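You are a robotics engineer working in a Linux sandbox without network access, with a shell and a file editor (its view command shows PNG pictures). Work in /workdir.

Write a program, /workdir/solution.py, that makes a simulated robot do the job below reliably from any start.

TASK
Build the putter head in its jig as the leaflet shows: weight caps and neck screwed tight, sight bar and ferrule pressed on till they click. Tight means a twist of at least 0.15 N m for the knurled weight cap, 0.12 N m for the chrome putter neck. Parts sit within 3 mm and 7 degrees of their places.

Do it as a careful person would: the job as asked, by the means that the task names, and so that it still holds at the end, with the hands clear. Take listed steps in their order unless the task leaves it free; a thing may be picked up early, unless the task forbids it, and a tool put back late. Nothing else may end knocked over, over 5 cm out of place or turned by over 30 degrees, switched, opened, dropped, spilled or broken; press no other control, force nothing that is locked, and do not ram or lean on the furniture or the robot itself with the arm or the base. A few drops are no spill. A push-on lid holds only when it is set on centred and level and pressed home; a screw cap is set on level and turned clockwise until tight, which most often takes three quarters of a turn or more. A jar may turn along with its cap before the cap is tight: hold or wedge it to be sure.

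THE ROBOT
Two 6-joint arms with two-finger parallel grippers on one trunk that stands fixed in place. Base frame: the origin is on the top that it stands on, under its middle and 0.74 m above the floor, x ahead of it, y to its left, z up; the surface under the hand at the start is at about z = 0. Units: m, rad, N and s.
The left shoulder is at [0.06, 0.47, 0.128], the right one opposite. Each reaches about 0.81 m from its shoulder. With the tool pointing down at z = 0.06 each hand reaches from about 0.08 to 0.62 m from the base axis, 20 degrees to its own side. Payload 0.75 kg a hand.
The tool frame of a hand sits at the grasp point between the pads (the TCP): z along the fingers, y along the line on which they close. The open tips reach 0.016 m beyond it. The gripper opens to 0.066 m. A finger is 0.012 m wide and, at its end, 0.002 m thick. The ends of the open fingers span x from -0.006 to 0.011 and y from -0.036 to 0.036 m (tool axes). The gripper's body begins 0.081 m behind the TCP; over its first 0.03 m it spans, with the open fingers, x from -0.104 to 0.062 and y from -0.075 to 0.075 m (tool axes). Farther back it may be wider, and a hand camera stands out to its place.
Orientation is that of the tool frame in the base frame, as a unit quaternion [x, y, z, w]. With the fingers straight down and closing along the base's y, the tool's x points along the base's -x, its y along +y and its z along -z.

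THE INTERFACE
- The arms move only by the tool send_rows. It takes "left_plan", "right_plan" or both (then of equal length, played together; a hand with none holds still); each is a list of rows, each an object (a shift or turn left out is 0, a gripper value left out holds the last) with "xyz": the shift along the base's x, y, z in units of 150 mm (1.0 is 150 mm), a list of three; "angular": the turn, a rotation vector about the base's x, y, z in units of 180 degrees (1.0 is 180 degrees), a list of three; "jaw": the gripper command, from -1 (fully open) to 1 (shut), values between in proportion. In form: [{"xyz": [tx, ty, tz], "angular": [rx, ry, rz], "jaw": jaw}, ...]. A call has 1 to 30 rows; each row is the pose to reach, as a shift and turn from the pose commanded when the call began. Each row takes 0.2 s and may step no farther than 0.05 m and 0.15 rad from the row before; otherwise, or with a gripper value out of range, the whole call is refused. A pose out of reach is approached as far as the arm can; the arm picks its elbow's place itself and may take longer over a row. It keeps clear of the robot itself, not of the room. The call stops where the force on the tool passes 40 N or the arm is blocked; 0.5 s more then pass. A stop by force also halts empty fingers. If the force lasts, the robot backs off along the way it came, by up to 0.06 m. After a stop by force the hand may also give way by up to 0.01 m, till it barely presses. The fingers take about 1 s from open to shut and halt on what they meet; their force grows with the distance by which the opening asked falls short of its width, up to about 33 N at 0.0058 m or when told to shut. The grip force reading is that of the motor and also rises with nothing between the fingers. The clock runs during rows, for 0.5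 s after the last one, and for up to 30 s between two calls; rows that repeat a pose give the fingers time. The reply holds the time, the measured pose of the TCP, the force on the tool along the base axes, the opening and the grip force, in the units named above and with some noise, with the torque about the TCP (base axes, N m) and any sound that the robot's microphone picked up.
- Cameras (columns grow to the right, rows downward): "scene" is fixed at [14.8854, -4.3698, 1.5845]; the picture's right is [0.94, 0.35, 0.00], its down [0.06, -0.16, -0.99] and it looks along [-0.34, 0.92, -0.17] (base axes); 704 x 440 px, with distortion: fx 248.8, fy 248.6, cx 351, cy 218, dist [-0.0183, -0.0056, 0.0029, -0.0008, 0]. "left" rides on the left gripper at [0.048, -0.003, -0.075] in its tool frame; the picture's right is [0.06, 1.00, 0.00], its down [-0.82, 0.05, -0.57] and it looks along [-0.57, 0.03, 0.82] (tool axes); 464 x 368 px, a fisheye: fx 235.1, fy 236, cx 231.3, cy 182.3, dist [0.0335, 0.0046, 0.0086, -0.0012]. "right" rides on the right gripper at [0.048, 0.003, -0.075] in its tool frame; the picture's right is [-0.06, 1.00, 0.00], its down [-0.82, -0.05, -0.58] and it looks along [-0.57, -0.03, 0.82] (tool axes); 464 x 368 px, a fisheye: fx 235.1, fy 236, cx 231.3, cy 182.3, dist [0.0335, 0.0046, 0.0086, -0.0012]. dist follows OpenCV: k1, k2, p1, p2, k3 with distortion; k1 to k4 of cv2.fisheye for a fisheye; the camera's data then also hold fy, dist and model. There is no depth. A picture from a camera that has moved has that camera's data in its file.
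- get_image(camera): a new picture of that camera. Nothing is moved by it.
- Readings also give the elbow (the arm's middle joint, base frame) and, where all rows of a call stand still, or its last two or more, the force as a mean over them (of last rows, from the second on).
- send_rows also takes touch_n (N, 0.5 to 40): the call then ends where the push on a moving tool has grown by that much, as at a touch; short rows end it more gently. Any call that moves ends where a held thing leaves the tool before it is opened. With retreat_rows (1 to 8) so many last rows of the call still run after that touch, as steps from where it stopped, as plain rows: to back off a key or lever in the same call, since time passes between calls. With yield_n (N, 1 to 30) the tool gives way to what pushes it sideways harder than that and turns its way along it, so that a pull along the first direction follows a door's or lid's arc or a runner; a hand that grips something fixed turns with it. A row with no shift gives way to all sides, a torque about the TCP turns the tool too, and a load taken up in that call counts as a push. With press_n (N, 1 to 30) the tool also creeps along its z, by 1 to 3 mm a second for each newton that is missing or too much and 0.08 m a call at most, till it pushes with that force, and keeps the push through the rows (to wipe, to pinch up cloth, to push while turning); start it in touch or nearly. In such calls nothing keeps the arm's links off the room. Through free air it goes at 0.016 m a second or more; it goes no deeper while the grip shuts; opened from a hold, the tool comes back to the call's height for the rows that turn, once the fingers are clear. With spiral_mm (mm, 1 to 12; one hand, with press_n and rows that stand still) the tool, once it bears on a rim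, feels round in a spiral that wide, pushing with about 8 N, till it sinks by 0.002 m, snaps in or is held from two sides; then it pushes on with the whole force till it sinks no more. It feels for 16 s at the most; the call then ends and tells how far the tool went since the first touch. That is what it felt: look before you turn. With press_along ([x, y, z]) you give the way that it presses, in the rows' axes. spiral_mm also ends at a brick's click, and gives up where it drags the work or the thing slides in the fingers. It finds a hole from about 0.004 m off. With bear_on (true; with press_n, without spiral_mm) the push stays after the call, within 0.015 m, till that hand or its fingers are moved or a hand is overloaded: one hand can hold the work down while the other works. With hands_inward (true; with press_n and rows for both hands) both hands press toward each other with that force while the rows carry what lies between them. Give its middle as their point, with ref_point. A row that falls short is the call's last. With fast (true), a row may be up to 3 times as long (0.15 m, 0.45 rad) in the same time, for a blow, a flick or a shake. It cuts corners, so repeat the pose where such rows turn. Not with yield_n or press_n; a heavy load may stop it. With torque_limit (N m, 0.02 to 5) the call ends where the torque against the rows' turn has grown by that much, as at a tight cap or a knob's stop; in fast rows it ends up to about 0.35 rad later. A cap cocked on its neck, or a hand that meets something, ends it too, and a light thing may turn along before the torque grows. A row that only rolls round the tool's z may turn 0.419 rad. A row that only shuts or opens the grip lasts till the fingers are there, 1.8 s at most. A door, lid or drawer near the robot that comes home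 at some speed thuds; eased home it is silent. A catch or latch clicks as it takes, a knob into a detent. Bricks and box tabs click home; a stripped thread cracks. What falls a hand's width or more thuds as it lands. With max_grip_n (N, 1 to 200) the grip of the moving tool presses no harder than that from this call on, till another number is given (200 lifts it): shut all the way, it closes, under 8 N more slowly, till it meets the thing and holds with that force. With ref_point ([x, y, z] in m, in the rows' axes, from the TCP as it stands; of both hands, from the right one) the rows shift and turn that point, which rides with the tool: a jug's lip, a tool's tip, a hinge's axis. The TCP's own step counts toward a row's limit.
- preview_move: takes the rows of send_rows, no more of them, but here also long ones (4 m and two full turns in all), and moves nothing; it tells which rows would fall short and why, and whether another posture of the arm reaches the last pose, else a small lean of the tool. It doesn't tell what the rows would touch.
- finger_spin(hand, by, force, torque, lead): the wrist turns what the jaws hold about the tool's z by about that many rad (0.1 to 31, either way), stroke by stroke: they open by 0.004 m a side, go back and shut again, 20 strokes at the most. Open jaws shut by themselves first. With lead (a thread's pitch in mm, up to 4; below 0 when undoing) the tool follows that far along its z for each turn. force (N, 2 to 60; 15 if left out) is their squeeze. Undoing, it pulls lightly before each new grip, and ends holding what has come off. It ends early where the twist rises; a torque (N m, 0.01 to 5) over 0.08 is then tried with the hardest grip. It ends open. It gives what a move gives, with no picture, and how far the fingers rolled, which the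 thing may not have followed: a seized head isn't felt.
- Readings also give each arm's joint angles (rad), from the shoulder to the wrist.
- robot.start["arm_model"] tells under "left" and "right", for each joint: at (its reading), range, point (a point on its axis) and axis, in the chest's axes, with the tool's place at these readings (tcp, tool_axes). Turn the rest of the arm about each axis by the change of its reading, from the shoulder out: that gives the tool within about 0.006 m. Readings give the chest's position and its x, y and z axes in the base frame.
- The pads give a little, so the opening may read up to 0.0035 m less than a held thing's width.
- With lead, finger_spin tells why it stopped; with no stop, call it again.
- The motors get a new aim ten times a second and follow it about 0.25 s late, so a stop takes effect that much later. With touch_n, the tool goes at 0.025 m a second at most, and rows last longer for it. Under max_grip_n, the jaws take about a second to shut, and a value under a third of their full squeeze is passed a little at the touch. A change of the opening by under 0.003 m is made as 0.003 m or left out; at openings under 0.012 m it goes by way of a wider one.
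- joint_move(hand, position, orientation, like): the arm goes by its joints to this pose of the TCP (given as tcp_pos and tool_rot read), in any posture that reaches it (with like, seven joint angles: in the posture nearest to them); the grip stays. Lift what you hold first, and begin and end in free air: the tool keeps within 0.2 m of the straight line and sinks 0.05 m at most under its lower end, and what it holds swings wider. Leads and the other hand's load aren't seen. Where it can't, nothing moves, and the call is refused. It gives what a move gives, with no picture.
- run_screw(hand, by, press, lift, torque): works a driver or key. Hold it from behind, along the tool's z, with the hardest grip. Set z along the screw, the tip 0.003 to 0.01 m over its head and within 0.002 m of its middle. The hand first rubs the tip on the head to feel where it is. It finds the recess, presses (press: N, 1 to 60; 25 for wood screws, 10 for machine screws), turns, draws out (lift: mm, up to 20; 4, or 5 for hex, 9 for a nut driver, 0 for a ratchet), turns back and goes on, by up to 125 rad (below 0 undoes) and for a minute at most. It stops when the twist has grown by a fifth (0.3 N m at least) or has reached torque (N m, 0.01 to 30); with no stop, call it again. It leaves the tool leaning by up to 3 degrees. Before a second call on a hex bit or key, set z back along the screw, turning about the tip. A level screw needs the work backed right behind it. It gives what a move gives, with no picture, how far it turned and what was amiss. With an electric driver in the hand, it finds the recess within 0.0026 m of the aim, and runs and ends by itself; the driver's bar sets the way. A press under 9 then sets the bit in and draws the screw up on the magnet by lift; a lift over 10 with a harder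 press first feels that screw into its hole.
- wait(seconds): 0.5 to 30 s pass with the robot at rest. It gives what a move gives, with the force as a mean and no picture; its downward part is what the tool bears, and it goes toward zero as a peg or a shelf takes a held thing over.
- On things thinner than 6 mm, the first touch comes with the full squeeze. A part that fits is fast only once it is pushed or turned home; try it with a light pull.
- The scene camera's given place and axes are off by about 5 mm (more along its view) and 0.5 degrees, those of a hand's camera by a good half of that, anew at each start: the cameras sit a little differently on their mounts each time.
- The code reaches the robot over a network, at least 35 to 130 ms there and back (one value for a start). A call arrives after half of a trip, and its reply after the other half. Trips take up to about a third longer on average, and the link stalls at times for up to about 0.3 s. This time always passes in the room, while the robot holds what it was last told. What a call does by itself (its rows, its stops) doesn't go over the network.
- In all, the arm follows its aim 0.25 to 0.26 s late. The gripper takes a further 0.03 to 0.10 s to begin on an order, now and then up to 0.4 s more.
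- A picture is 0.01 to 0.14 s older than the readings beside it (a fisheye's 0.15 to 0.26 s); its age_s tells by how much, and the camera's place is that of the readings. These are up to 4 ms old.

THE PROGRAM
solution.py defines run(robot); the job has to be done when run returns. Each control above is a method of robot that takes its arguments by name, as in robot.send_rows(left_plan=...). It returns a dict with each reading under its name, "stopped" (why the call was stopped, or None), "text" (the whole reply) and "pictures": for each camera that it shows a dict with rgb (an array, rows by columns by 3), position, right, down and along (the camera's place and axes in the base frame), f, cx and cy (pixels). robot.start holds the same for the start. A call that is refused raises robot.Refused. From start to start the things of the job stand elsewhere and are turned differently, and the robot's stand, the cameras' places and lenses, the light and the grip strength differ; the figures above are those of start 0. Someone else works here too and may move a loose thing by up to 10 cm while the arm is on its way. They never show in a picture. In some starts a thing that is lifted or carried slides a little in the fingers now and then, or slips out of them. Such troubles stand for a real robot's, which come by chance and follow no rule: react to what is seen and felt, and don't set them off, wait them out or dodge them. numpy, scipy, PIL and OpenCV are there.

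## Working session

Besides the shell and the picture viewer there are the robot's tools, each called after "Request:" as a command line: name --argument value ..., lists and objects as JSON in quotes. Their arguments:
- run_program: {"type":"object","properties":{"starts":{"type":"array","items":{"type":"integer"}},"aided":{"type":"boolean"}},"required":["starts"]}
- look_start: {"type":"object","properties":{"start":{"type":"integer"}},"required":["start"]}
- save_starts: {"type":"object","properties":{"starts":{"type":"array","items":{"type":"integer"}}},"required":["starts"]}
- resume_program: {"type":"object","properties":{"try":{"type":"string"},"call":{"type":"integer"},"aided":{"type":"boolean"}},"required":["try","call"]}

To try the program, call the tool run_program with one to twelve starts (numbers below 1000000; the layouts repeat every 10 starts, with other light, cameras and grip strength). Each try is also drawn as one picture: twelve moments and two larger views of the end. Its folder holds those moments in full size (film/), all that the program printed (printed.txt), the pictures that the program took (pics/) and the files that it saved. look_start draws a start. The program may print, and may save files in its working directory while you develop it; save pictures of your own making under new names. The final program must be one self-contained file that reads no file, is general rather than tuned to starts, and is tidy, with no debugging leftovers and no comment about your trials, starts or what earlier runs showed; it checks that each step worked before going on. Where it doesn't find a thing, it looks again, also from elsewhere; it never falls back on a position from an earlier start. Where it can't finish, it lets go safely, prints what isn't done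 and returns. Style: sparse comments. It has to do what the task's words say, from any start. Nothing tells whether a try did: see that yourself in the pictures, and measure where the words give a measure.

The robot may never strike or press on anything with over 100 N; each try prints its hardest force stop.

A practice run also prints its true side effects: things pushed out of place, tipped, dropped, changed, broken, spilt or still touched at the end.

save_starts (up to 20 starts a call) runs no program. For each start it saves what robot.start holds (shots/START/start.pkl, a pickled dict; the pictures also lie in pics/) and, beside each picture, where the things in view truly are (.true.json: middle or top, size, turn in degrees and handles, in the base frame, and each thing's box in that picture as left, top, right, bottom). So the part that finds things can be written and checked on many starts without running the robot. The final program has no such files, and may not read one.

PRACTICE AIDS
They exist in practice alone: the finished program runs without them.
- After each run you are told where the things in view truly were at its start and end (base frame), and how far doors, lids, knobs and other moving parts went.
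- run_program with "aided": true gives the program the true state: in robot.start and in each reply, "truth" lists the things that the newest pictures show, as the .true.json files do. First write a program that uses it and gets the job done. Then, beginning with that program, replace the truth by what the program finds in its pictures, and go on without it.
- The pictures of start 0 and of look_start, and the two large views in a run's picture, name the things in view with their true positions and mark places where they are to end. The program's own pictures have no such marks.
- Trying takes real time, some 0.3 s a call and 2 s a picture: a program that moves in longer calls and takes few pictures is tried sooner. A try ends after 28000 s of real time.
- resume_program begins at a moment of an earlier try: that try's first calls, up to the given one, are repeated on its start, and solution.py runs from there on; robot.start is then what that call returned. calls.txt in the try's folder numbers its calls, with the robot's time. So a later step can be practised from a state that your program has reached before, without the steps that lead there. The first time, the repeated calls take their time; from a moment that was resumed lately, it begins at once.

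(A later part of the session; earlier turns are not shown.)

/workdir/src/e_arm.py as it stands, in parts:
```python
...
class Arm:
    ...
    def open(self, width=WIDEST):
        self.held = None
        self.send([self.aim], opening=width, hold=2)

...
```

View /workdir/view/a.png

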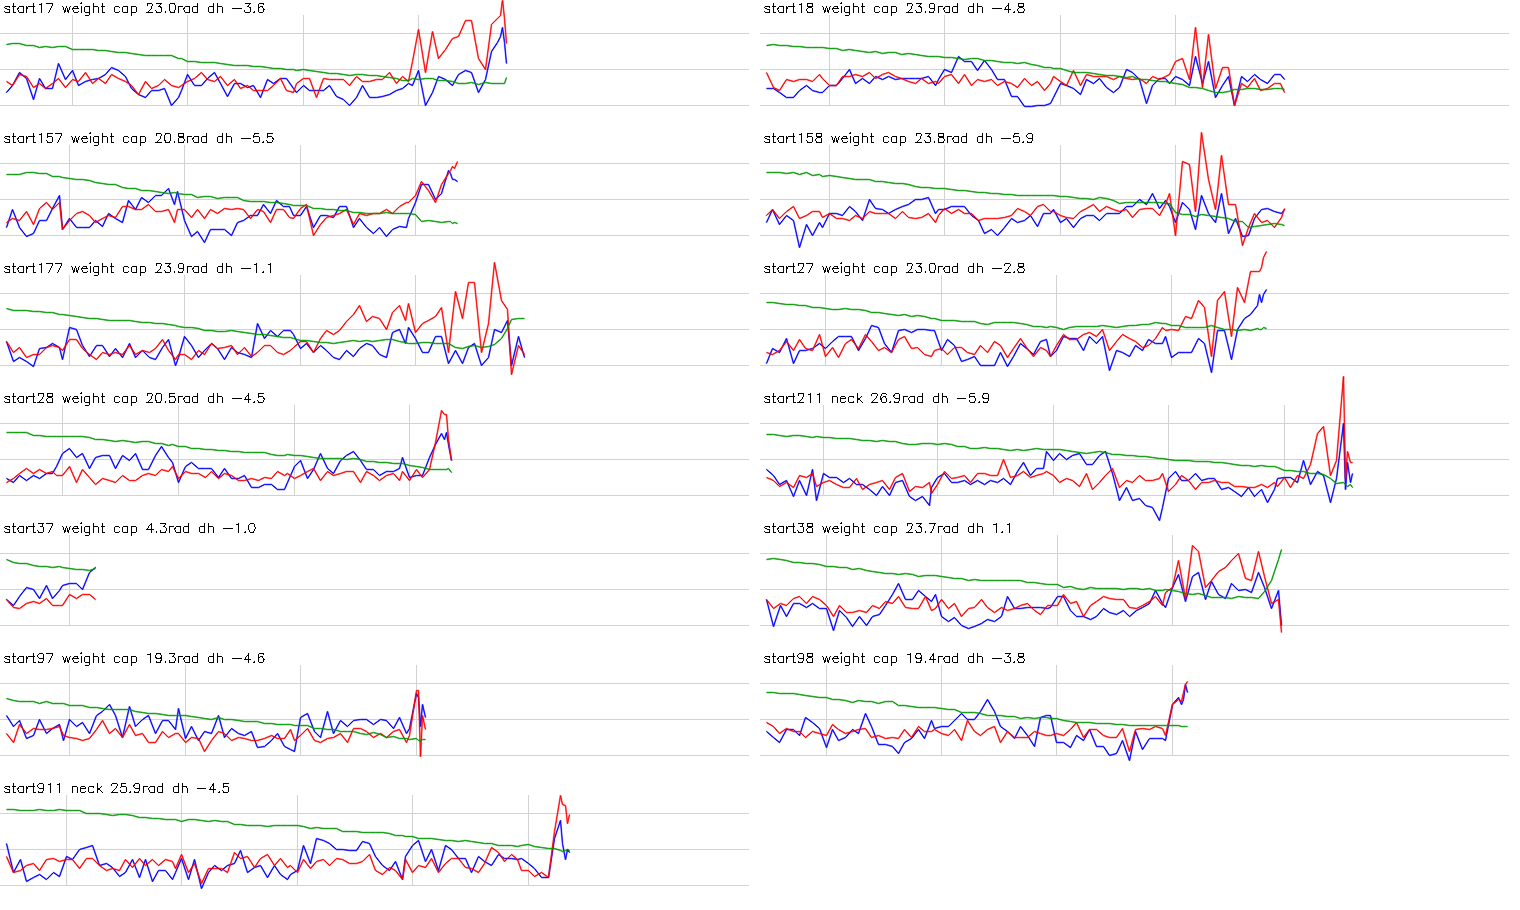

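```bash
cd /workdir && python3 - <<'E'
import pickle,numpy as np
for s in (1,2,3,4,6,9,15,17):
    L=pickle.load(open(f'runs/012_start{s}/log.pkl','rb'));C=[c for c in L['calls'] if c[0]=='send_rows']
    t=np.array([c[2]['left_wrist_torque'] for c in C[:40]]);g=np.array([c[2]['right_gripper_force'] for c in C])
    print(s,'idle torque mean',t.mean(0).round(3),'sd',t.std(0).round(3),'grip',np.percentile(g[g>15],[10,50,90]))
E
for s in 1 2 3 4 6 9 15 17; do echo "--- $s"; grep -E "PROUD|descended" runs/012_start$s/notes.txt | sed 's/|.*//' | cut -c1-70 | awk '{printf "%s;  ", $0} NR%4==0{print ""}' | head -6; echo; done
```

```text
1 idle torque mean [-0.025  0.012 -0.028] sd [0.022 0.021 0.021] grip [28.6 29.  29.4]
2 idle torque mean [0.014 0.008 0.043] sd [0.026 0.022 0.021] grip [29.6 30.  30.4]
3 idle torque mean [-0.014  0.005  0.057] sd [0.025 0.027 0.023] grip [21.3 26.9 27.3]
4 idle torque mean [0.021 0.    0.051] sd [0.026 0.024 0.026] grip [26.6 27.  27.3]
6 idle torque mean [-0.021  0.011  0.005] sd [0.029 0.02  0.019] grip [31.7  31.9  32.28]
9 idle torque mean [ 0.008 -0.007  0.028] sd [0.05  0.036 0.024] grip [31.6 32.  32.4]
15 idle torque mean [-0.005  0.017  0.014] sd [0.02  0.027 0.018] grip [27.5 28.  28.4]
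17 idle torque mean [-0.007 -0.023 -0.002] sd [0.017 0.025 0.017] grip [22.8 28.9 29.3]
--- 1
#29 descended frame -0.10 [ 1.9  3.7 -0.2];  #34 PROUD frame 0.72 [-0.42 0.08 0.13 ;  #59 descended damper 5.98 [2.9 4.9 1.4];  #64 PROUD damper 0.92 [-0.84 0.38 -1.33 ;  
#92 descended face insert 3.93 [  5.  -13.5  -0.1];  #97 PROUD face insert 0.73 [-0.09 -0.08 -0.86 ;  #131 descended brass ring -0.09 [-0.3  1.5  8.5];  #136 PROUD brass ring 0.63 [-0.39 -0.20 4.81 ;  
#161 descended brass ring 0.91 [-2.8 -1.9 17.6];  #166 PROUD brass ring 0.62 [0.30 -0.04 0.47 ;  #199 descended brass ring 0.28 [1.9 2.9 8.7];  #204 PROUD brass ring 0.58 [-0.09 -0.33 0.31 ;  
#224 descended red ring 0.98 [4.4 3.3 8.7];  #229 PROUD red ring 0.60 [0.30 -0.18 -2.17 ;  #256 descended red ring 0.54 [1.1 1.6 7.2];  #261 PROUD red ring 0.59 [0.04 0.03 -1.38 ;  
#284 descended weight cap 2.70 [ 0.5  0.8 13.4];  #401 PROUD weight cap 0.69 [0.20 -0.23 -0.11 ;  #425 descended weight cap 2.66 [3.9 4.6 3.9];  #572 PROUD weight cap 0.55 [-0.01 -0.49 -0.44 ;  

--- 2
#26 descended frame -0.42 [0.7 3.7 9.7];  #31 PROUD frame 0.72 [-0.58 0.19 -0.42 ;  #59 descended damper 7.46 [ 3.6  7.9 -0.4];  #64 PROUD damper 0.90 [0.05 0.35 -0.61 ;  
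#95 descended face insert 3.25 [  2.6 -10.9   0.1];  #100 PROUD face insert 0.92 [0.01 -0.09 0.17 ;  #128 descended brass ring 0.31 [ 0.  -0.9  9.3];  #133 PROUD brass ring 0.61 [0.04 0.41 2.09 ;  
#156 descended brass ring 0.22 [ 0.7  1.9 11.5];  #161 PROUD brass ring 0.48 [-0.13 -0.17 0.78 ;  #214 descended red ring 0.03 [1.1 2.  9.7];  #219 PROUD red ring 0.53 [-0.18 -0.11 -1.38 ;  
#243 descended red ring 0.35 [ 1.4  1.8 13. ];  #248 PROUD red ring 0.61 [0.02 -0.57 2.26 ;  #284 descended weight cap 2.91 [-1.2 -1.1 15.8];  #405 PROUD weight cap 0.60 [0.20 -0.60 1.41 ;  
#431 descended weight cap 3.04 [3.8 4.1 4.5];  #543 PROUD weight cap 0.64 [-0.20 -0.32 0.40 ;  #597 descended crown plate 0.78 [1.6 4.6 2.9];  #602 PROUD crown plate 0.82 [0.05 0.04 -0.06 ;  
#632 PROUD sight bar 0.74 [-0.11 -0.21 0.54 ;  #655 descended neck 2.95 [ 0.1  1.8 13.1];  #796 PROUD neck 0.49 [-0.80 -0.38 -1.89 ;  #817 descended ferrule -0.54 [ 1.2  1.8 10.8];  

--- 3
#28 descended frame -0.04 [2.7 1.3 5. ];  #33 PROUD frame 0.74 [-0.17 0.15 0.03 ;  #60 descended damper 6.71 [2.4 7.1 1.1];  #65 PROUD damper 0.91 [-0.59 0.49 -1.61 ;  
#98 descended face insert 4.36 [ 0.9 -2.8  5.2];  #103 PROUD face insert 0.89 [-0.15 -0.93 -0.08 ;  #128 descended brass ring -0.67 [1.4 1.9 9. ];  #133 PROUD brass ring 0.55 [0.19 0.02 0.95 ;  
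#153 descended brass ring 0.65 [ 1.   1.6 10.6];  #158 PROUD brass ring 0.44 [-0.35 0.04 3.17 ;  #200 descended brass ring -0.55 [1.6 0.7 7.8];  #205 PROUD brass ring 0.52 [0.04 0.08 -0.77 ;  
#230 descended red ring -0.24 [ 1.5 -0.7  8.6];  #235 PROUD red ring 0.58 [-0.04 0.07 -1.03 ;  #253 descended red ring -0.34 [2.5 2.7 9.6];  #258 PROUD red ring 0.55 [0.03 0.06 1.41 ;  
#282 descended weight cap 3.00 [4.2 5.2 5.6];  #310 PROUD weight cap 0.66 [0.18 -0.47 1.99 ;  #332 descended weight cap 3.35 [ 0.5 -0.1 14.4];  
--- 4
#23 descended frame 0.26 [1.  1.1 7.8];  #28 PROUD frame 0.71 [0.12 0.02 -0.02 ;  #68 descended damper 7.59 [3.3 1.7 7.3];  #73 PROUD damper 0.92 [-0.33 0.01 -1.18 ;  
#104 descended face insert 3.90 [  5.2 -11.7   3.1];  #109 PROUD face insert 0.68 [-0.14 0.84 -0.20 ;  #133 descended brass ring -0.10 [-0.1  1.   8.5];  #138 PROUD brass ring 0.54 [0.05 0.12 4.06 ;  
#185 descended brass ring 0.54 [1.7 0.  7.6];  #190 PROUD brass ring 0.65 [-0.40 0.33 3.85 ;  #216 descended brass ring 3.03 [-1.5 -0.7 14.3];  #230 descended brass ring 2.59 [ 0.8 -0.5 13.2];  
#272 descended brass ring 0.37 [0.3 1.1 8. ];  #277 PROUD brass ring 0.65 [-0.32 -0.25 4.69 ;  #327 descended brass ring -1.69 [1.9 2.9 6.8];  #332 PROUD brass ring 0.68 [-0.45 -0.26 4.45 ;  
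#384 descended brass ring 0.72 [1.  0.  8.2];  #389 PROUD brass ring 0.54 [-0.06 0.46 3.86 ;  #446 descended brass ring 2.38 [-1.4  0.3  7.4];  #453 PROUD brass ring 0.55 [-0.26 -0.18 4.56 ;  
#483 descended brass ring 0.75 [-0.6 -1.6  8.9];  #488 PROUD brass ring 0.47 [-0.06 -0.19 3.91 ;  #519 descended brass ring 0.02 [-1.5 -0.7  7.4];  #524 PROUD brass ring 0.48 [-0.36 -0.08 3.22 ;  

--- 6
#26 descended frame 0.42 [0.4 1.8 2.8];  #31 PROUD frame 0.76 [-0.25 0.03 0.18 ;  #67 descended damper 5.66 [1.2 0.5 4.6];  #72 PROUD damper 0.00 [0.00 0.00 0.00 ;  
#74 PROUD damper 0.00 [0.00 0.00 0.00 ;  #76 PROUD damper 0.00 [0.00 0.00 0.00 ;  
--- 9
#24 descended frame 0.11 [1.4 0.2 9.1];  #29 PROUD frame 0.75 [0.06 0.11 -0.19 ;  #63 descended damper 6.39 [2.8 5.4 0.9];  #68 PROUD damper 0.87 [0.07 -0.79 -2.08 ;  
#96 descended face insert 2.51 [0.3 0.  5.5];  #101 PROUD face insert 0.91 [0.06 1.79 0.43 ;  #129 descended brass ring 0.21 [0.9 0.5 2.4];  #134 PROUD brass ring 0.58 [0.09 0.23 1.14 ;  
#163 descended brass ring -0.62 [2.9 3.7 8.3];  #168 PROUD brass ring 0.59 [-0.08 -0.13 -0.99 ;  #196 descended red ring 0.32 [0.5 0.4 7.8];  #201 PROUD red ring 0.55 [-0.29 -0.24 0.47 ;  
#250 descended red ring 0.31 [1.5 3.3 9.1];  #255 PROUD red ring 0.53 [0.02 0.12 -0.56 ;  #285 descended weight cap 2.08 [2.2 3.  4.4];  #385 PROUD weight cap 0.64 [0.34 -0.22 -0.54 ;  
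#411 descended weight cap 3.05 [3.1 5.  4.1];  #520 PROUD weight cap 0.66 [-0.07 -0.09 -0.21 ;  #554 descended crown plate -0.12 [-0.3  1.2  3.7];  #559 PROUD crown plate 0.84 [-0.08 0.06 0.11 ;  
#589 PROUD sight bar 0.65 [-0.03 -0.10 0.20 ;  #610 descended neck 4.48 [-0.3  1.3 13.8];  #739 PROUD neck 0.64 [-0.23 -0.13 -0.41 ;  #762 descended ferrule 0.18 [ 2.1  0.2 11.2];  

--- 15
#28 descended frame 0.50 [1.  0.  9.1];  #33 PROUD frame 0.75 [-0.29 0.15 -0.07 ;  #63 descended damper 7.55 [2.4 5.  3.4];  #68 PROUD damper 0.00 [0.00 0.00 0.00 ;  
#70 PROUD damper 0.90 [0.71 0.21 -0.27 ;  #106 descended face insert 5.98 [ 1.5 -0.6  1.9];  #111 PROUD face insert 0.66 [-0.09 -0.00 -0.41 ;  #177 descended brass ring 1.73 [ 1.3 -0.6 11.8];  
#184 PROUD brass ring 0.63 [0.38 -0.00 0.76 ;  #218 descended brass ring 0.24 [0.8 2.1 9.3];  #223 PROUD brass ring 0.44 [0.06 0.31 2.85 ;  #243 descended red ring 0.34 [ 2.4  1.5 10.1];  
#248 PROUD red ring 0.60 [-0.00 0.19 0.29 ;  #281 descended red ring -0.03 [0.6 0.1 4.9];  #286 PROUD red ring 0.66 [0.39 0.07 -0.41 ;  #307 descended weight cap 2.83 [3.1 2.9 4.9];  
#421 PROUD weight cap 0.46 [0.39 -0.10 -0.38 ;  #445 descended weight cap 3.01 [4.9 5.5 2.5];  
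--- 17
#29 descended frame -0.08 [1.7 2.2 9.2];  #34 PROUD frame 0.73 [0.19 0.05 -0.19 ;  #59 descended damper 6.70 [4.4 5.2 1.2];  #64 PROUD damper 0.91 [-0.47 -0.10 -1.10 ;  
#108 descended face insert 4.71 [ 0.8 -2.1  1.9];  #113 PROUD face insert 0.56 [0.05 0.15 1.17 ;  #136 descended brass ring -0.54 [0.4 0.7 7.4];  #141 PROUD brass ring 0.68 [-0.46 0.12 3.55 ;  
#167 descended brass ring 2.25 [-0.6 -0.8 10.3];  #174 PROUD brass ring 0.56 [0.28 -0.14 0.10 ;  #204 descended brass ring 0.80 [ 0.3  1.6 10.2];  #209 PROUD brass ring 0.49 [0.19 0.23 2.02 ;  
#235 descended red ring -0.42 [ 2.1  2.2 10. ];  #240 PROUD red ring 0.58 [0.17 0.13 -2.45 ;  #262 descended red ring 0.29 [-0.6 -1.5  8. ];  #267 PROUD red ring 0.58 [0.38 0.27 1.43 ;  
#292 descended weight cap 2.17 [ 0.1  2.3 10.8];  
```

```bash
cd /workdir && grep -E "^#(6[4-6][0-9]) " runs/012_start4/notes.txt | cut -c1-200 | head -30; echo; grep -E "^#(5[89][0-9]) " runs/012_start1/notes.txt | grep -v "  spot"| cut -c1-220 | head -20; grep -n "PROUD" runs/012_start4/notes.txt | head -5;  grep -n "PROUD" runs/012_start6/notes.txt | head -5
```

```text
#641  steer 7 3 [-0.28 -0.03  0.  ] 0.49 [ 0.07 -0.26  0.19]
#642 PROBE brass ring [0.00 0.00 0.00 | 0.00 0.00 0.00] -> [1.41 1.62 2.43 | 0.40 -0.07 -0.20] [-0.9 -1.4 10. ]
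#643  WIGGLE (1, 3) [0.51 0.37 -2.46 | -0.28 0.61 -0.25] [2.7 2.6 9.2]
#644 descended brass ring 1.90 [-0.2  0.7 12.9]
#645  push 8 1.90 [-0.3 -1.   8.8] 24.80
#646  push 13 1.89 [ 1.9  1.5 15.1] 24.80
#651 orient right jig 0.60 [0.22 -0.62 0.35 | 0.15 -0.19 -0.12] global [0.13 -1.38 0.15 | 0.45 -0.20 -0.15]
#651  frame 0.59 (-0.0 5.3 14.0 y-0.3 t0.0)
#651 PROUD brass ring 0.55 [0.08 0.11 2.22 | 0.00 0.01 -0.00]
#651   truth free brass ring (317.9 -91.7 18.0 y149.7 t0.0) true [318. -90.  22.] yaw -127.0 tilt 0, est-true [-0.1 -1.7  0. ]
#651 === STEP 5 red ring
#651 plan red ring right lean 0 cost 1.22 True (196.9 -469.6 26.2 y2.0 t0.0) (320.1 -168.3 44.1 y29.7 t0.0)
#651 route right 0.03 1.13 19.07 1 1
#653 orient right peg board 0.86 [-0.46 -0.48 0.10 | 0.05 -0.14 0.09] global [-0.46 -0.48 0.10 | 0.05 -0.14 0.09]
#653 locate red ring 0.71 [-0.01 -0.10 0.00 | 0.00 -0.00 0.06]
#653   truth locate red ring (194.2 -469.6 8.0 y92.1 t0.0) true [ 194. -469.   12.] yaw -88.0 tilt 0, est-true [ 0.2 -0.6  0. ]
#655 orient right peg board 0.85 [0.05 -0.30 0.11 | -0.03 -0.04 0.06] global [-0.28 -0.68 0.15 | 0.02 -0.17 0.15]
#655 locate red ring 0.73 [0.01 -0.03 -0.00 | 0.00 -0.00 0.15]
#655   truth locate red ring (194.3 -469.6 8.0 y92.3 t0.0) true [ 194. -469.   12.] yaw -88.0 tilt 0, est-true [ 0.3 -0.6  0. ]
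#661  steer 4 4 [10.42  0.04  0.  ] 10.86 [-0.01 -5.19  0.13]
#661 TROUBLE red ring Lost("the fingers don't get round the red ring")
#664 route right 0 9.73 29.73 1 1
#666 orient right peg board 0.86 [-0.09 0.11 -0.73 | 0.12 0.05 -0.04] global [-0.53 -0.39 -0.52 | 0.14 -0.11 0.10]
#666   spot red ring (0, 0) (194.9 -469.1 15.0 y-0.5 t0.0) 0.48 0.40
#666   spot red ring (0, 0) (194.5 -469.5 8.0 y1.0 t0.0) 0.76 0.69
#666   spot red ring (0, 0) (194.5 -469.5 8.0 y1.1 t0.0) 0.76 0.69
#666   spot red ring (90, 0) (200.1 -477.8 20.8 y-139.4 t90.0) 0.31 0.27
#666   spot red ring (90, 0) (197.5 -470.3 20.8 y-142.3 t90.0) 0.29 0.24
#666   spot red ring (90, 0) (192.4 -472.1 20.8 y-1.1 t90.0) 0.29 0.24
#666 find red ring 0.69 (194.5 -469.5 8.0 y1.1 t0.0) peg board

#581  steer 1 0 [0.21 0.11 0.  ] 0.85 [0.2  0.28 0.27]
#582 shut 33.00 [-0.3 -0.7  0.3]
#583 orient left plate rest 0.69 [0.50 1.02 -0.13 | 0.09 0.04 0.01] global [0.32 1.20 -0.37 | 0.23 0.27 0.10]
#583 locate crown plate 0.80 [0.04 0.01 -0.00 | -0.00 -0.00 0.05]
#583   truth locate crown plate (222.2 200.3 16.3 y-98.2 t0.0) true [255. 192.  20.] yaw -99.0 tilt 0, est-true [1.8 3.3 0.5]
#583  in hand vs plan [-0.30 -0.04 0.71 | -0.37 0.19 -0.13]
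#585 route left 0.01 4.00 20.50 1 1
#586 REPLY send_rows stopped in row 8 (left hand): the held thing left the tool; the commanded pose is now the measured one | stopped in row 8 (left hand): the held thing left the tool; the commanded pose is now the meas
#586 TROUBLE crown plate Lost('the crown plate slipped out of the fingers')
#589 route left 0 37.95 57.95 1 1
#591 find crown plate 0.82 (232.2 100.0 8.4 y-90.2 t0.0) None
#591   truth find crown plate (232.2 100.0 8.4 y-90.2 t0.0) true [266.  98.   8.] yaw -91.0 tilt 5, est-true [ 1.2  1.9 -3.8]
#591 TROUBLE crown plate Failed('no arm reaches the crown plate and its place')
#594 TROUBLE crown plate Failed('no arm reaches the crown plate and its place')
#597 TROUBLE crown plate Failed('no arm reaches the crown plate and its place')
35:#28 PROUD frame 0.71 [0.12 0.02 -0.02 | -0.05 -0.05 -0.04]
97:#73 PROUD damper 0.92 [-0.33 0.01 -1.18 | -0.00 -0.00 -0.00]
133:#109 PROUD face insert 0.68 [-0.14 0.84 -0.20 | -0.03 0.01 -0.22]
169:#138 PROUD brass ring 0.54 [0.05 0.12 4.06 | 0.02 0.01 -0.00]
216:#190 PROUD brass ring 0.65 [-0.40 0.33 3.85 | -0.00 -0.01 0.00]
35:#31 PROUD frame 0.76 [-0.25 0.03 0.18 | -0.03 0.24 -0.04]
70:#72 PROUD damper 0.00 [0.00 0.00 0.00 | 0.00 0.00 0.00]
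75:#74 PROUD damper 0.00 [0.00 0.00 0.00 | 0.00 0.00 0.00]
80:#76 PROUD damper 0.00 [0.00 0.00 0.00 | 0.00 0.00 0.00]
```

```bash
cd /workdir && python3 - <<'E'
import pickle,numpy as np
L=pickle.load(open(f'runs/012_start4/log.pkl','rb'))
for n in range(654,662):
    c=L['calls'][n];r=c[2]
    if c[0]=='send_rows': print(n+1,len(c[1].get('right_plan',[])),np.round(np.array(c[1]['right_plan'][-1]['xyz'])*150,1),r['right_tcp_pos'],r['right_joint angles'],r['right_ft_force'],[l for l in r['text'].split('\n') if not l.startswith(('left','right_','time','chest','head'))])
print(L['start']['arm_model']['right']['range'])
E
python3 tools/snaps.py 12:1 591r,591 2 2 0 0 464 368
```

```text
656 3 [0. 0. 0.] [0.1959, -0.4689, 0.0438] [0.003, -0.56, 0.0, 2.735, 0.003, 0.977, -0.037] [-0.2, 0.5, 0.7] ["right joints allow a turn about the tool's z of: [0.0, -0.175]"]
657 4 [ -0.4   0.3 -19.1] [0.1963, -0.4688, 0.0384] [0.003, -0.541, 0.0, 2.745, 0.003, 0.946, -0.037] [0.5, -1.5, 3.2] ["right hand out of reach, approached as far as the arm can: row 2 (row 2: the arm would meet the robot's body; short by 0.008 m and 0.0 rad)", "right joints allow a turn about the tool's z of: [0.0, 0.0]"]
658 3 [-0.   0.1 -6.1] [0.1958, -0.4685, 0.0383] [0.005, -0.541, 0.0, 2.745, 0.003, 0.948, -0.035] [2.7, -1.7, -0.3] ["right hand out of reach, approached as far as the arm can: row 2 (row 2: the arm would meet the robot's body; short by 0.006 m and 0.0 rad)", "right joints allow a turn about the tool's z of: [0.0, 0.0]"]
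659 4 [ 0.1 -0.  -4.6] [0.1962, -0.4687, 0.0366] [0.005, -0.536, 0.0, 2.751, 0.003, 0.935, -0.035] [0.2, 0.7, 2.5] ["right joints allow a turn about the tool's z of: [0.0, 0.0]"]
660 3 [ 0.1  0.  -4.4] [0.1963, -0.4687, 0.0363] [0.005, -0.534, 0.0, 2.751, 0.003, 0.934, -0.035] [0.6, 0.8, 3.3] ["right hand out of reach, approached as far as the arm can: row 2 (row 2: the arm would meet the robot's body; short by 0.004 m and 0.0 rad)", "right joints allow a turn about the tool's z of: [0.0, 0.0]"]
661 3 [ 0.   0.  -3.9] [0.1959, -0.4685, 0.0361] [0.005, -0.534, 0.0, 2.751, 0.003, 0.937, -0.035] [0.9, -0.2, 0.3] ["right hand out of reach, approached as far as the arm can: row 2 (row 2: the arm would meet the robot's body; short by 0.004 m and 0.0 rad)", "right joints allow a turn about the tool's z of: [0.0, 0.0]"]
662 3 [ 2.7 -0.2  9.7] [0.1945, -0.4682, 0.042] [0.005, -0.552, 0.0, 2.738, 0.005, 0.976, -0.038] [-0.4, 1.2, -3.6] ["right joints allow a turn about the tool's z of: [0.175, -0.175]"]
[[-3.05433, 3.05433], [-1.81514, 1.22173], [0.0, 0.0], [0.03491, 3.10669], [-3.05433, 3.05433], [-1.8326, 2.19911], [-3.05433, 3.05433]]
```

View /workdir/view/a.png

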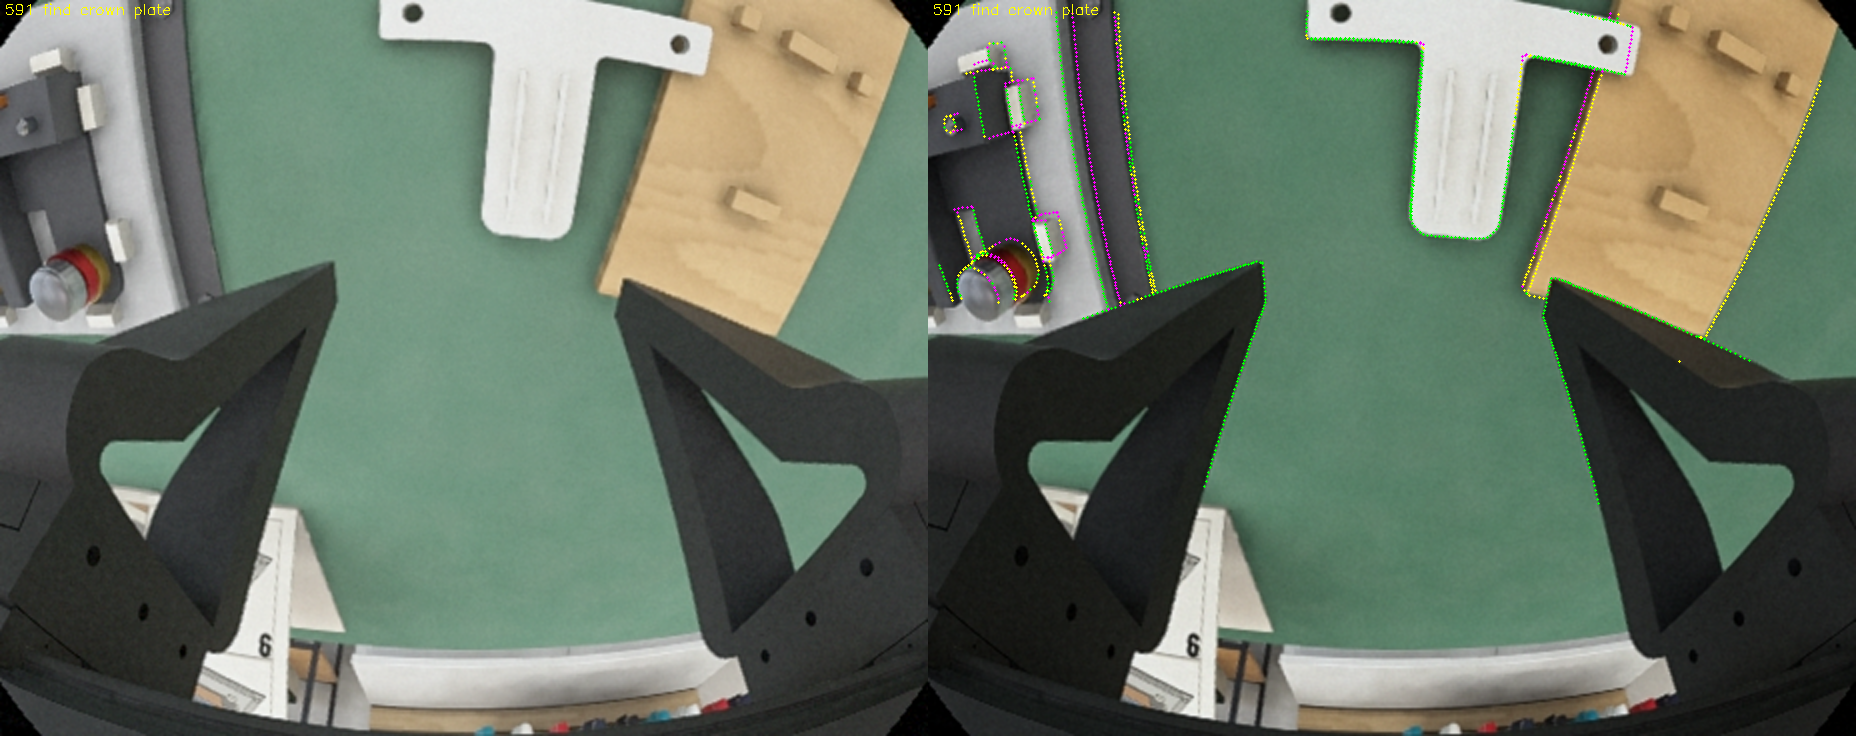

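```bash
cd /workdir && python3 - <<'E'
import pickle,numpy as np
for s in (1,2,3,4,6,9,15,17):
    L=pickle.load(open(f'runs/012_start{s}/log.pkl','rb'))
    o=[(n+1,[l[l.index('('):][:80] for l in c[2]['text'].split('\n') if 'out of reach' in l][0]) for n,c in enumerate(L['calls']) if 'out of reach' in c[2]['text']]
    print(s,len(o),o[:3])
L=pickle.load(open(f'runs/012_start15/log.pkl','rb'))
for n in (121,122,123,124,125,146,147,148,149,191,192,193,194):
    c=L['calls'][n-1];r=c[2]
    if c[0]=='send_rows': print(n,len(c[1].get('right_plan',[])),r['time'],r['right_tcp_pos'],r['right_gripper_width'],r['right_gripper_force'],r.get('heard'))
E
grep -E "^#(1[12][0-9]|1[345][0-9]|19[0-9]) " runs/012_start15/notes.txt | grep -E "truth|in hand|shut|find |TROUBLE|plan" | cut -c1-200
```

```text
1 0 []
2 0 []
3 0 []
4 49 [(657, "(row 2: the arm would meet the robot's body; short by 0.008 m and 0.0 rad)"), (658, "(row 2: the arm would meet the robot's body; short by 0.006 m and 0.0 rad)"), (660, "(row 2: the arm would meet the robot's body; short by 0.004 m and 0.0 rad)")]
6 0 []
9 0 []
15 0 []
17 0 []
121 3 185.0 [0.2321, -0.3432, 0.0258] 0.0234 28.3 None
123 6 187.0 [0.2326, -0.3429, 0.0384] 0.0233 27.8 None
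124 4 188.3 [0.2318, -0.3427, 0.0529] 0.0233 27.9 None
125 14 191.7 [0.3134, -0.187, 0.0783] 0.0 22.2 None
147 3 221.2 [0.3196, -0.169, 0.0615] 0.0232 28.0 None
148 5 222.7 [0.3198, -0.1697, 0.0548] 0.0232 27.7 None
149 8 225.2 [0.3222, -0.168, 0.0428] 0.0048 28.0 None
191 3 278.3 [0.2306, -0.2804, 0.0251] 0.0232 27.7 None
193 5 280.0 [0.2319, -0.2793, 0.0381] 0.0232 27.9 None
194 4 282.1 [0.2319, -0.2796, 0.0538] 0.0 21.7 None
#111   truth free face insert (246.6 -130.1 17.0 y-90.6 t0.0) true [ 239. -130.   29.] yaw -90.0 tilt 0, est-true [ 7.6 -0.1 -0.5]
#111 plan brass ring right lean 0 cost 1.36 True (235.9 -342.9 26.2 y28.8 t0.0) (326.4 -168.9 36.1 y29.4 t0.0)
#115   truth locate brass ring (234.3 -344.4 8.0 y119.0 t0.0) true [ 228. -343.   12.] yaw -91.0 tilt 0, est-true [ 6.3 -1.4  0. ]
#117   truth locate brass ring (234.5 -344.2 8.0 y118.8 t0.0) true [ 228. -343.   12.] yaw -91.0 tilt 0, est-true [ 6.5 -1.2  0. ]
#121 shut 23.40 [-2.3 -1.9 -0.7]
#122   truth locate brass ring (235.3 -344.5 8.0 y119.0 t0.0) true [ 229. -344.   12.] yaw -81.0 tilt 0, est-true [ 6.3 -0.5  0. ]
#122  in hand vs plan [-1.11 -0.24 -0.13 | -0.39 -0.06 0.02]
#125 TROUBLE brass ring Lost('the brass ring slipped out of the fingers')
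#130 find brass ring 0.65 (305.0 -227.1 2.5 y-0.7 t0.0) jig
#130   truth find brass ring (305.0 -227.1 2.5 y-0.7 t0.0) true [ 298. -226.    7.] yaw -112.0 tilt 0, est-true [ 7.  -1.1 -0.5]
#130 plan brass ring right lean 0 cost 1.48 True (305.1 -224.4 20.7 y89.3 t0.0) (326.2 -169.0 36.1 y29.4 t0.0)
#132   truth locate brass ring (304.5 -227.4 2.5 y179.3 t0.0) true [ 298. -226.    7.] yaw -112.0 tilt 0, est-true [ 6.5 -1.4 -0.5]
#134   truth locate brass ring (304.3 -227.2 2.5 y179.3 t0.0) true [ 298. -226.    7.] yaw -112.0 tilt 0, est-true [ 6.3 -1.2 -0.5]
#137 shut 23.20 [-1.8 -1.6  6.6]
#138   truth locate brass ring (301.7 -226.4 2.5 y179.0 t0.0) true [ 295. -226.    7.] yaw -112.0 tilt 0, est-true [ 6.7 -0.4 -0.5]
#138  in hand vs plan [-1.60 -0.32 0.32 | 0.02 -0.40 0.61]
#142   truth over brass ring (322.7 -170.1 60.2 y119.5 t0.1) true [ 315. -170.   65.] yaw -172.0 tilt 0, est-true [ 7.7 -0.1 -0.8]
#144   truth over brass ring (323.1 -169.6 50.0 y119.5 t0.0) true [ 315. -169.   55.] yaw -172.0 tilt 0, est-true [ 8.1 -0.6 -1. ]
#146   truth over brass ring (323.6 -169.8 43.6 y119.6 t0.1) true [ 315. -169.   49.] yaw -172.0 tilt 0, est-true [ 8.6 -0.8 -1.4]
#149 TROUBLE brass ring Lost('the brass ring slipped out of the fingers')
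#154 find brass ring 0.53 (324.5 -171.2 18.0 y0.6 t0.0) frame
#154   truth find brass ring (324.5 -171.2 18.0 y0.6 t0.0) true [ 318. -170.   22.] yaw -172.0 tilt 0, est-true [ 6.5 -1.2  0. ]
#154 plan brass ring right lean 0 cost 1.37 True (326.8 -169.8 36.1 y30.6 t0.0) (325.9 -169.0 36.1 y29.4 t0.0)
#156   truth locate brass ring (324.4 -171.3 18.0 y120.6 t0.0) true [ 318. -170.   22.] yaw -172.0 tilt 0, est-true [ 6.4 -1.3  0. ]
#158   truth locate brass ring (324.5 -171.2 18.0 y120.6 t0.0) true [ 318. -170.   22.] yaw -172.0 tilt 0, est-true [ 6.5 -1.2  0. ]
#191 shut 23.20 [-0.7 -0.5  4.3]
#192   truth locate brass ring (233.8 -283.8 8.0 y149.0 t0.0) true [ 228. -283.   12.] yaw -99.0 tilt 0, est-true [ 5.8 -0.8  0. ]
#192  in hand vs plan [-0.23 -0.14 -0.55 | -0.02 -0.46 -0.13]
#194 TROUBLE brass ring Lost('the brass ring slipped out of the fingers')
#199 find brass ring 0.68 (234.7 -283.6 8.0 y0.3 t0.0) peg board
#199   truth find brass ring (234.7 -283.6 8.0 y0.3 t0.0) true [ 229. -282.   12.] yaw -97.0 tilt 0, est-true [ 5.7 -1.6  0. ]
#199 plan brass ring right lean 0 cost 1.72 True (236.0 -281.2 26.2 y60.3 t0.0) (326.2 -90.1 36.1 y59.3 t0.0)
```

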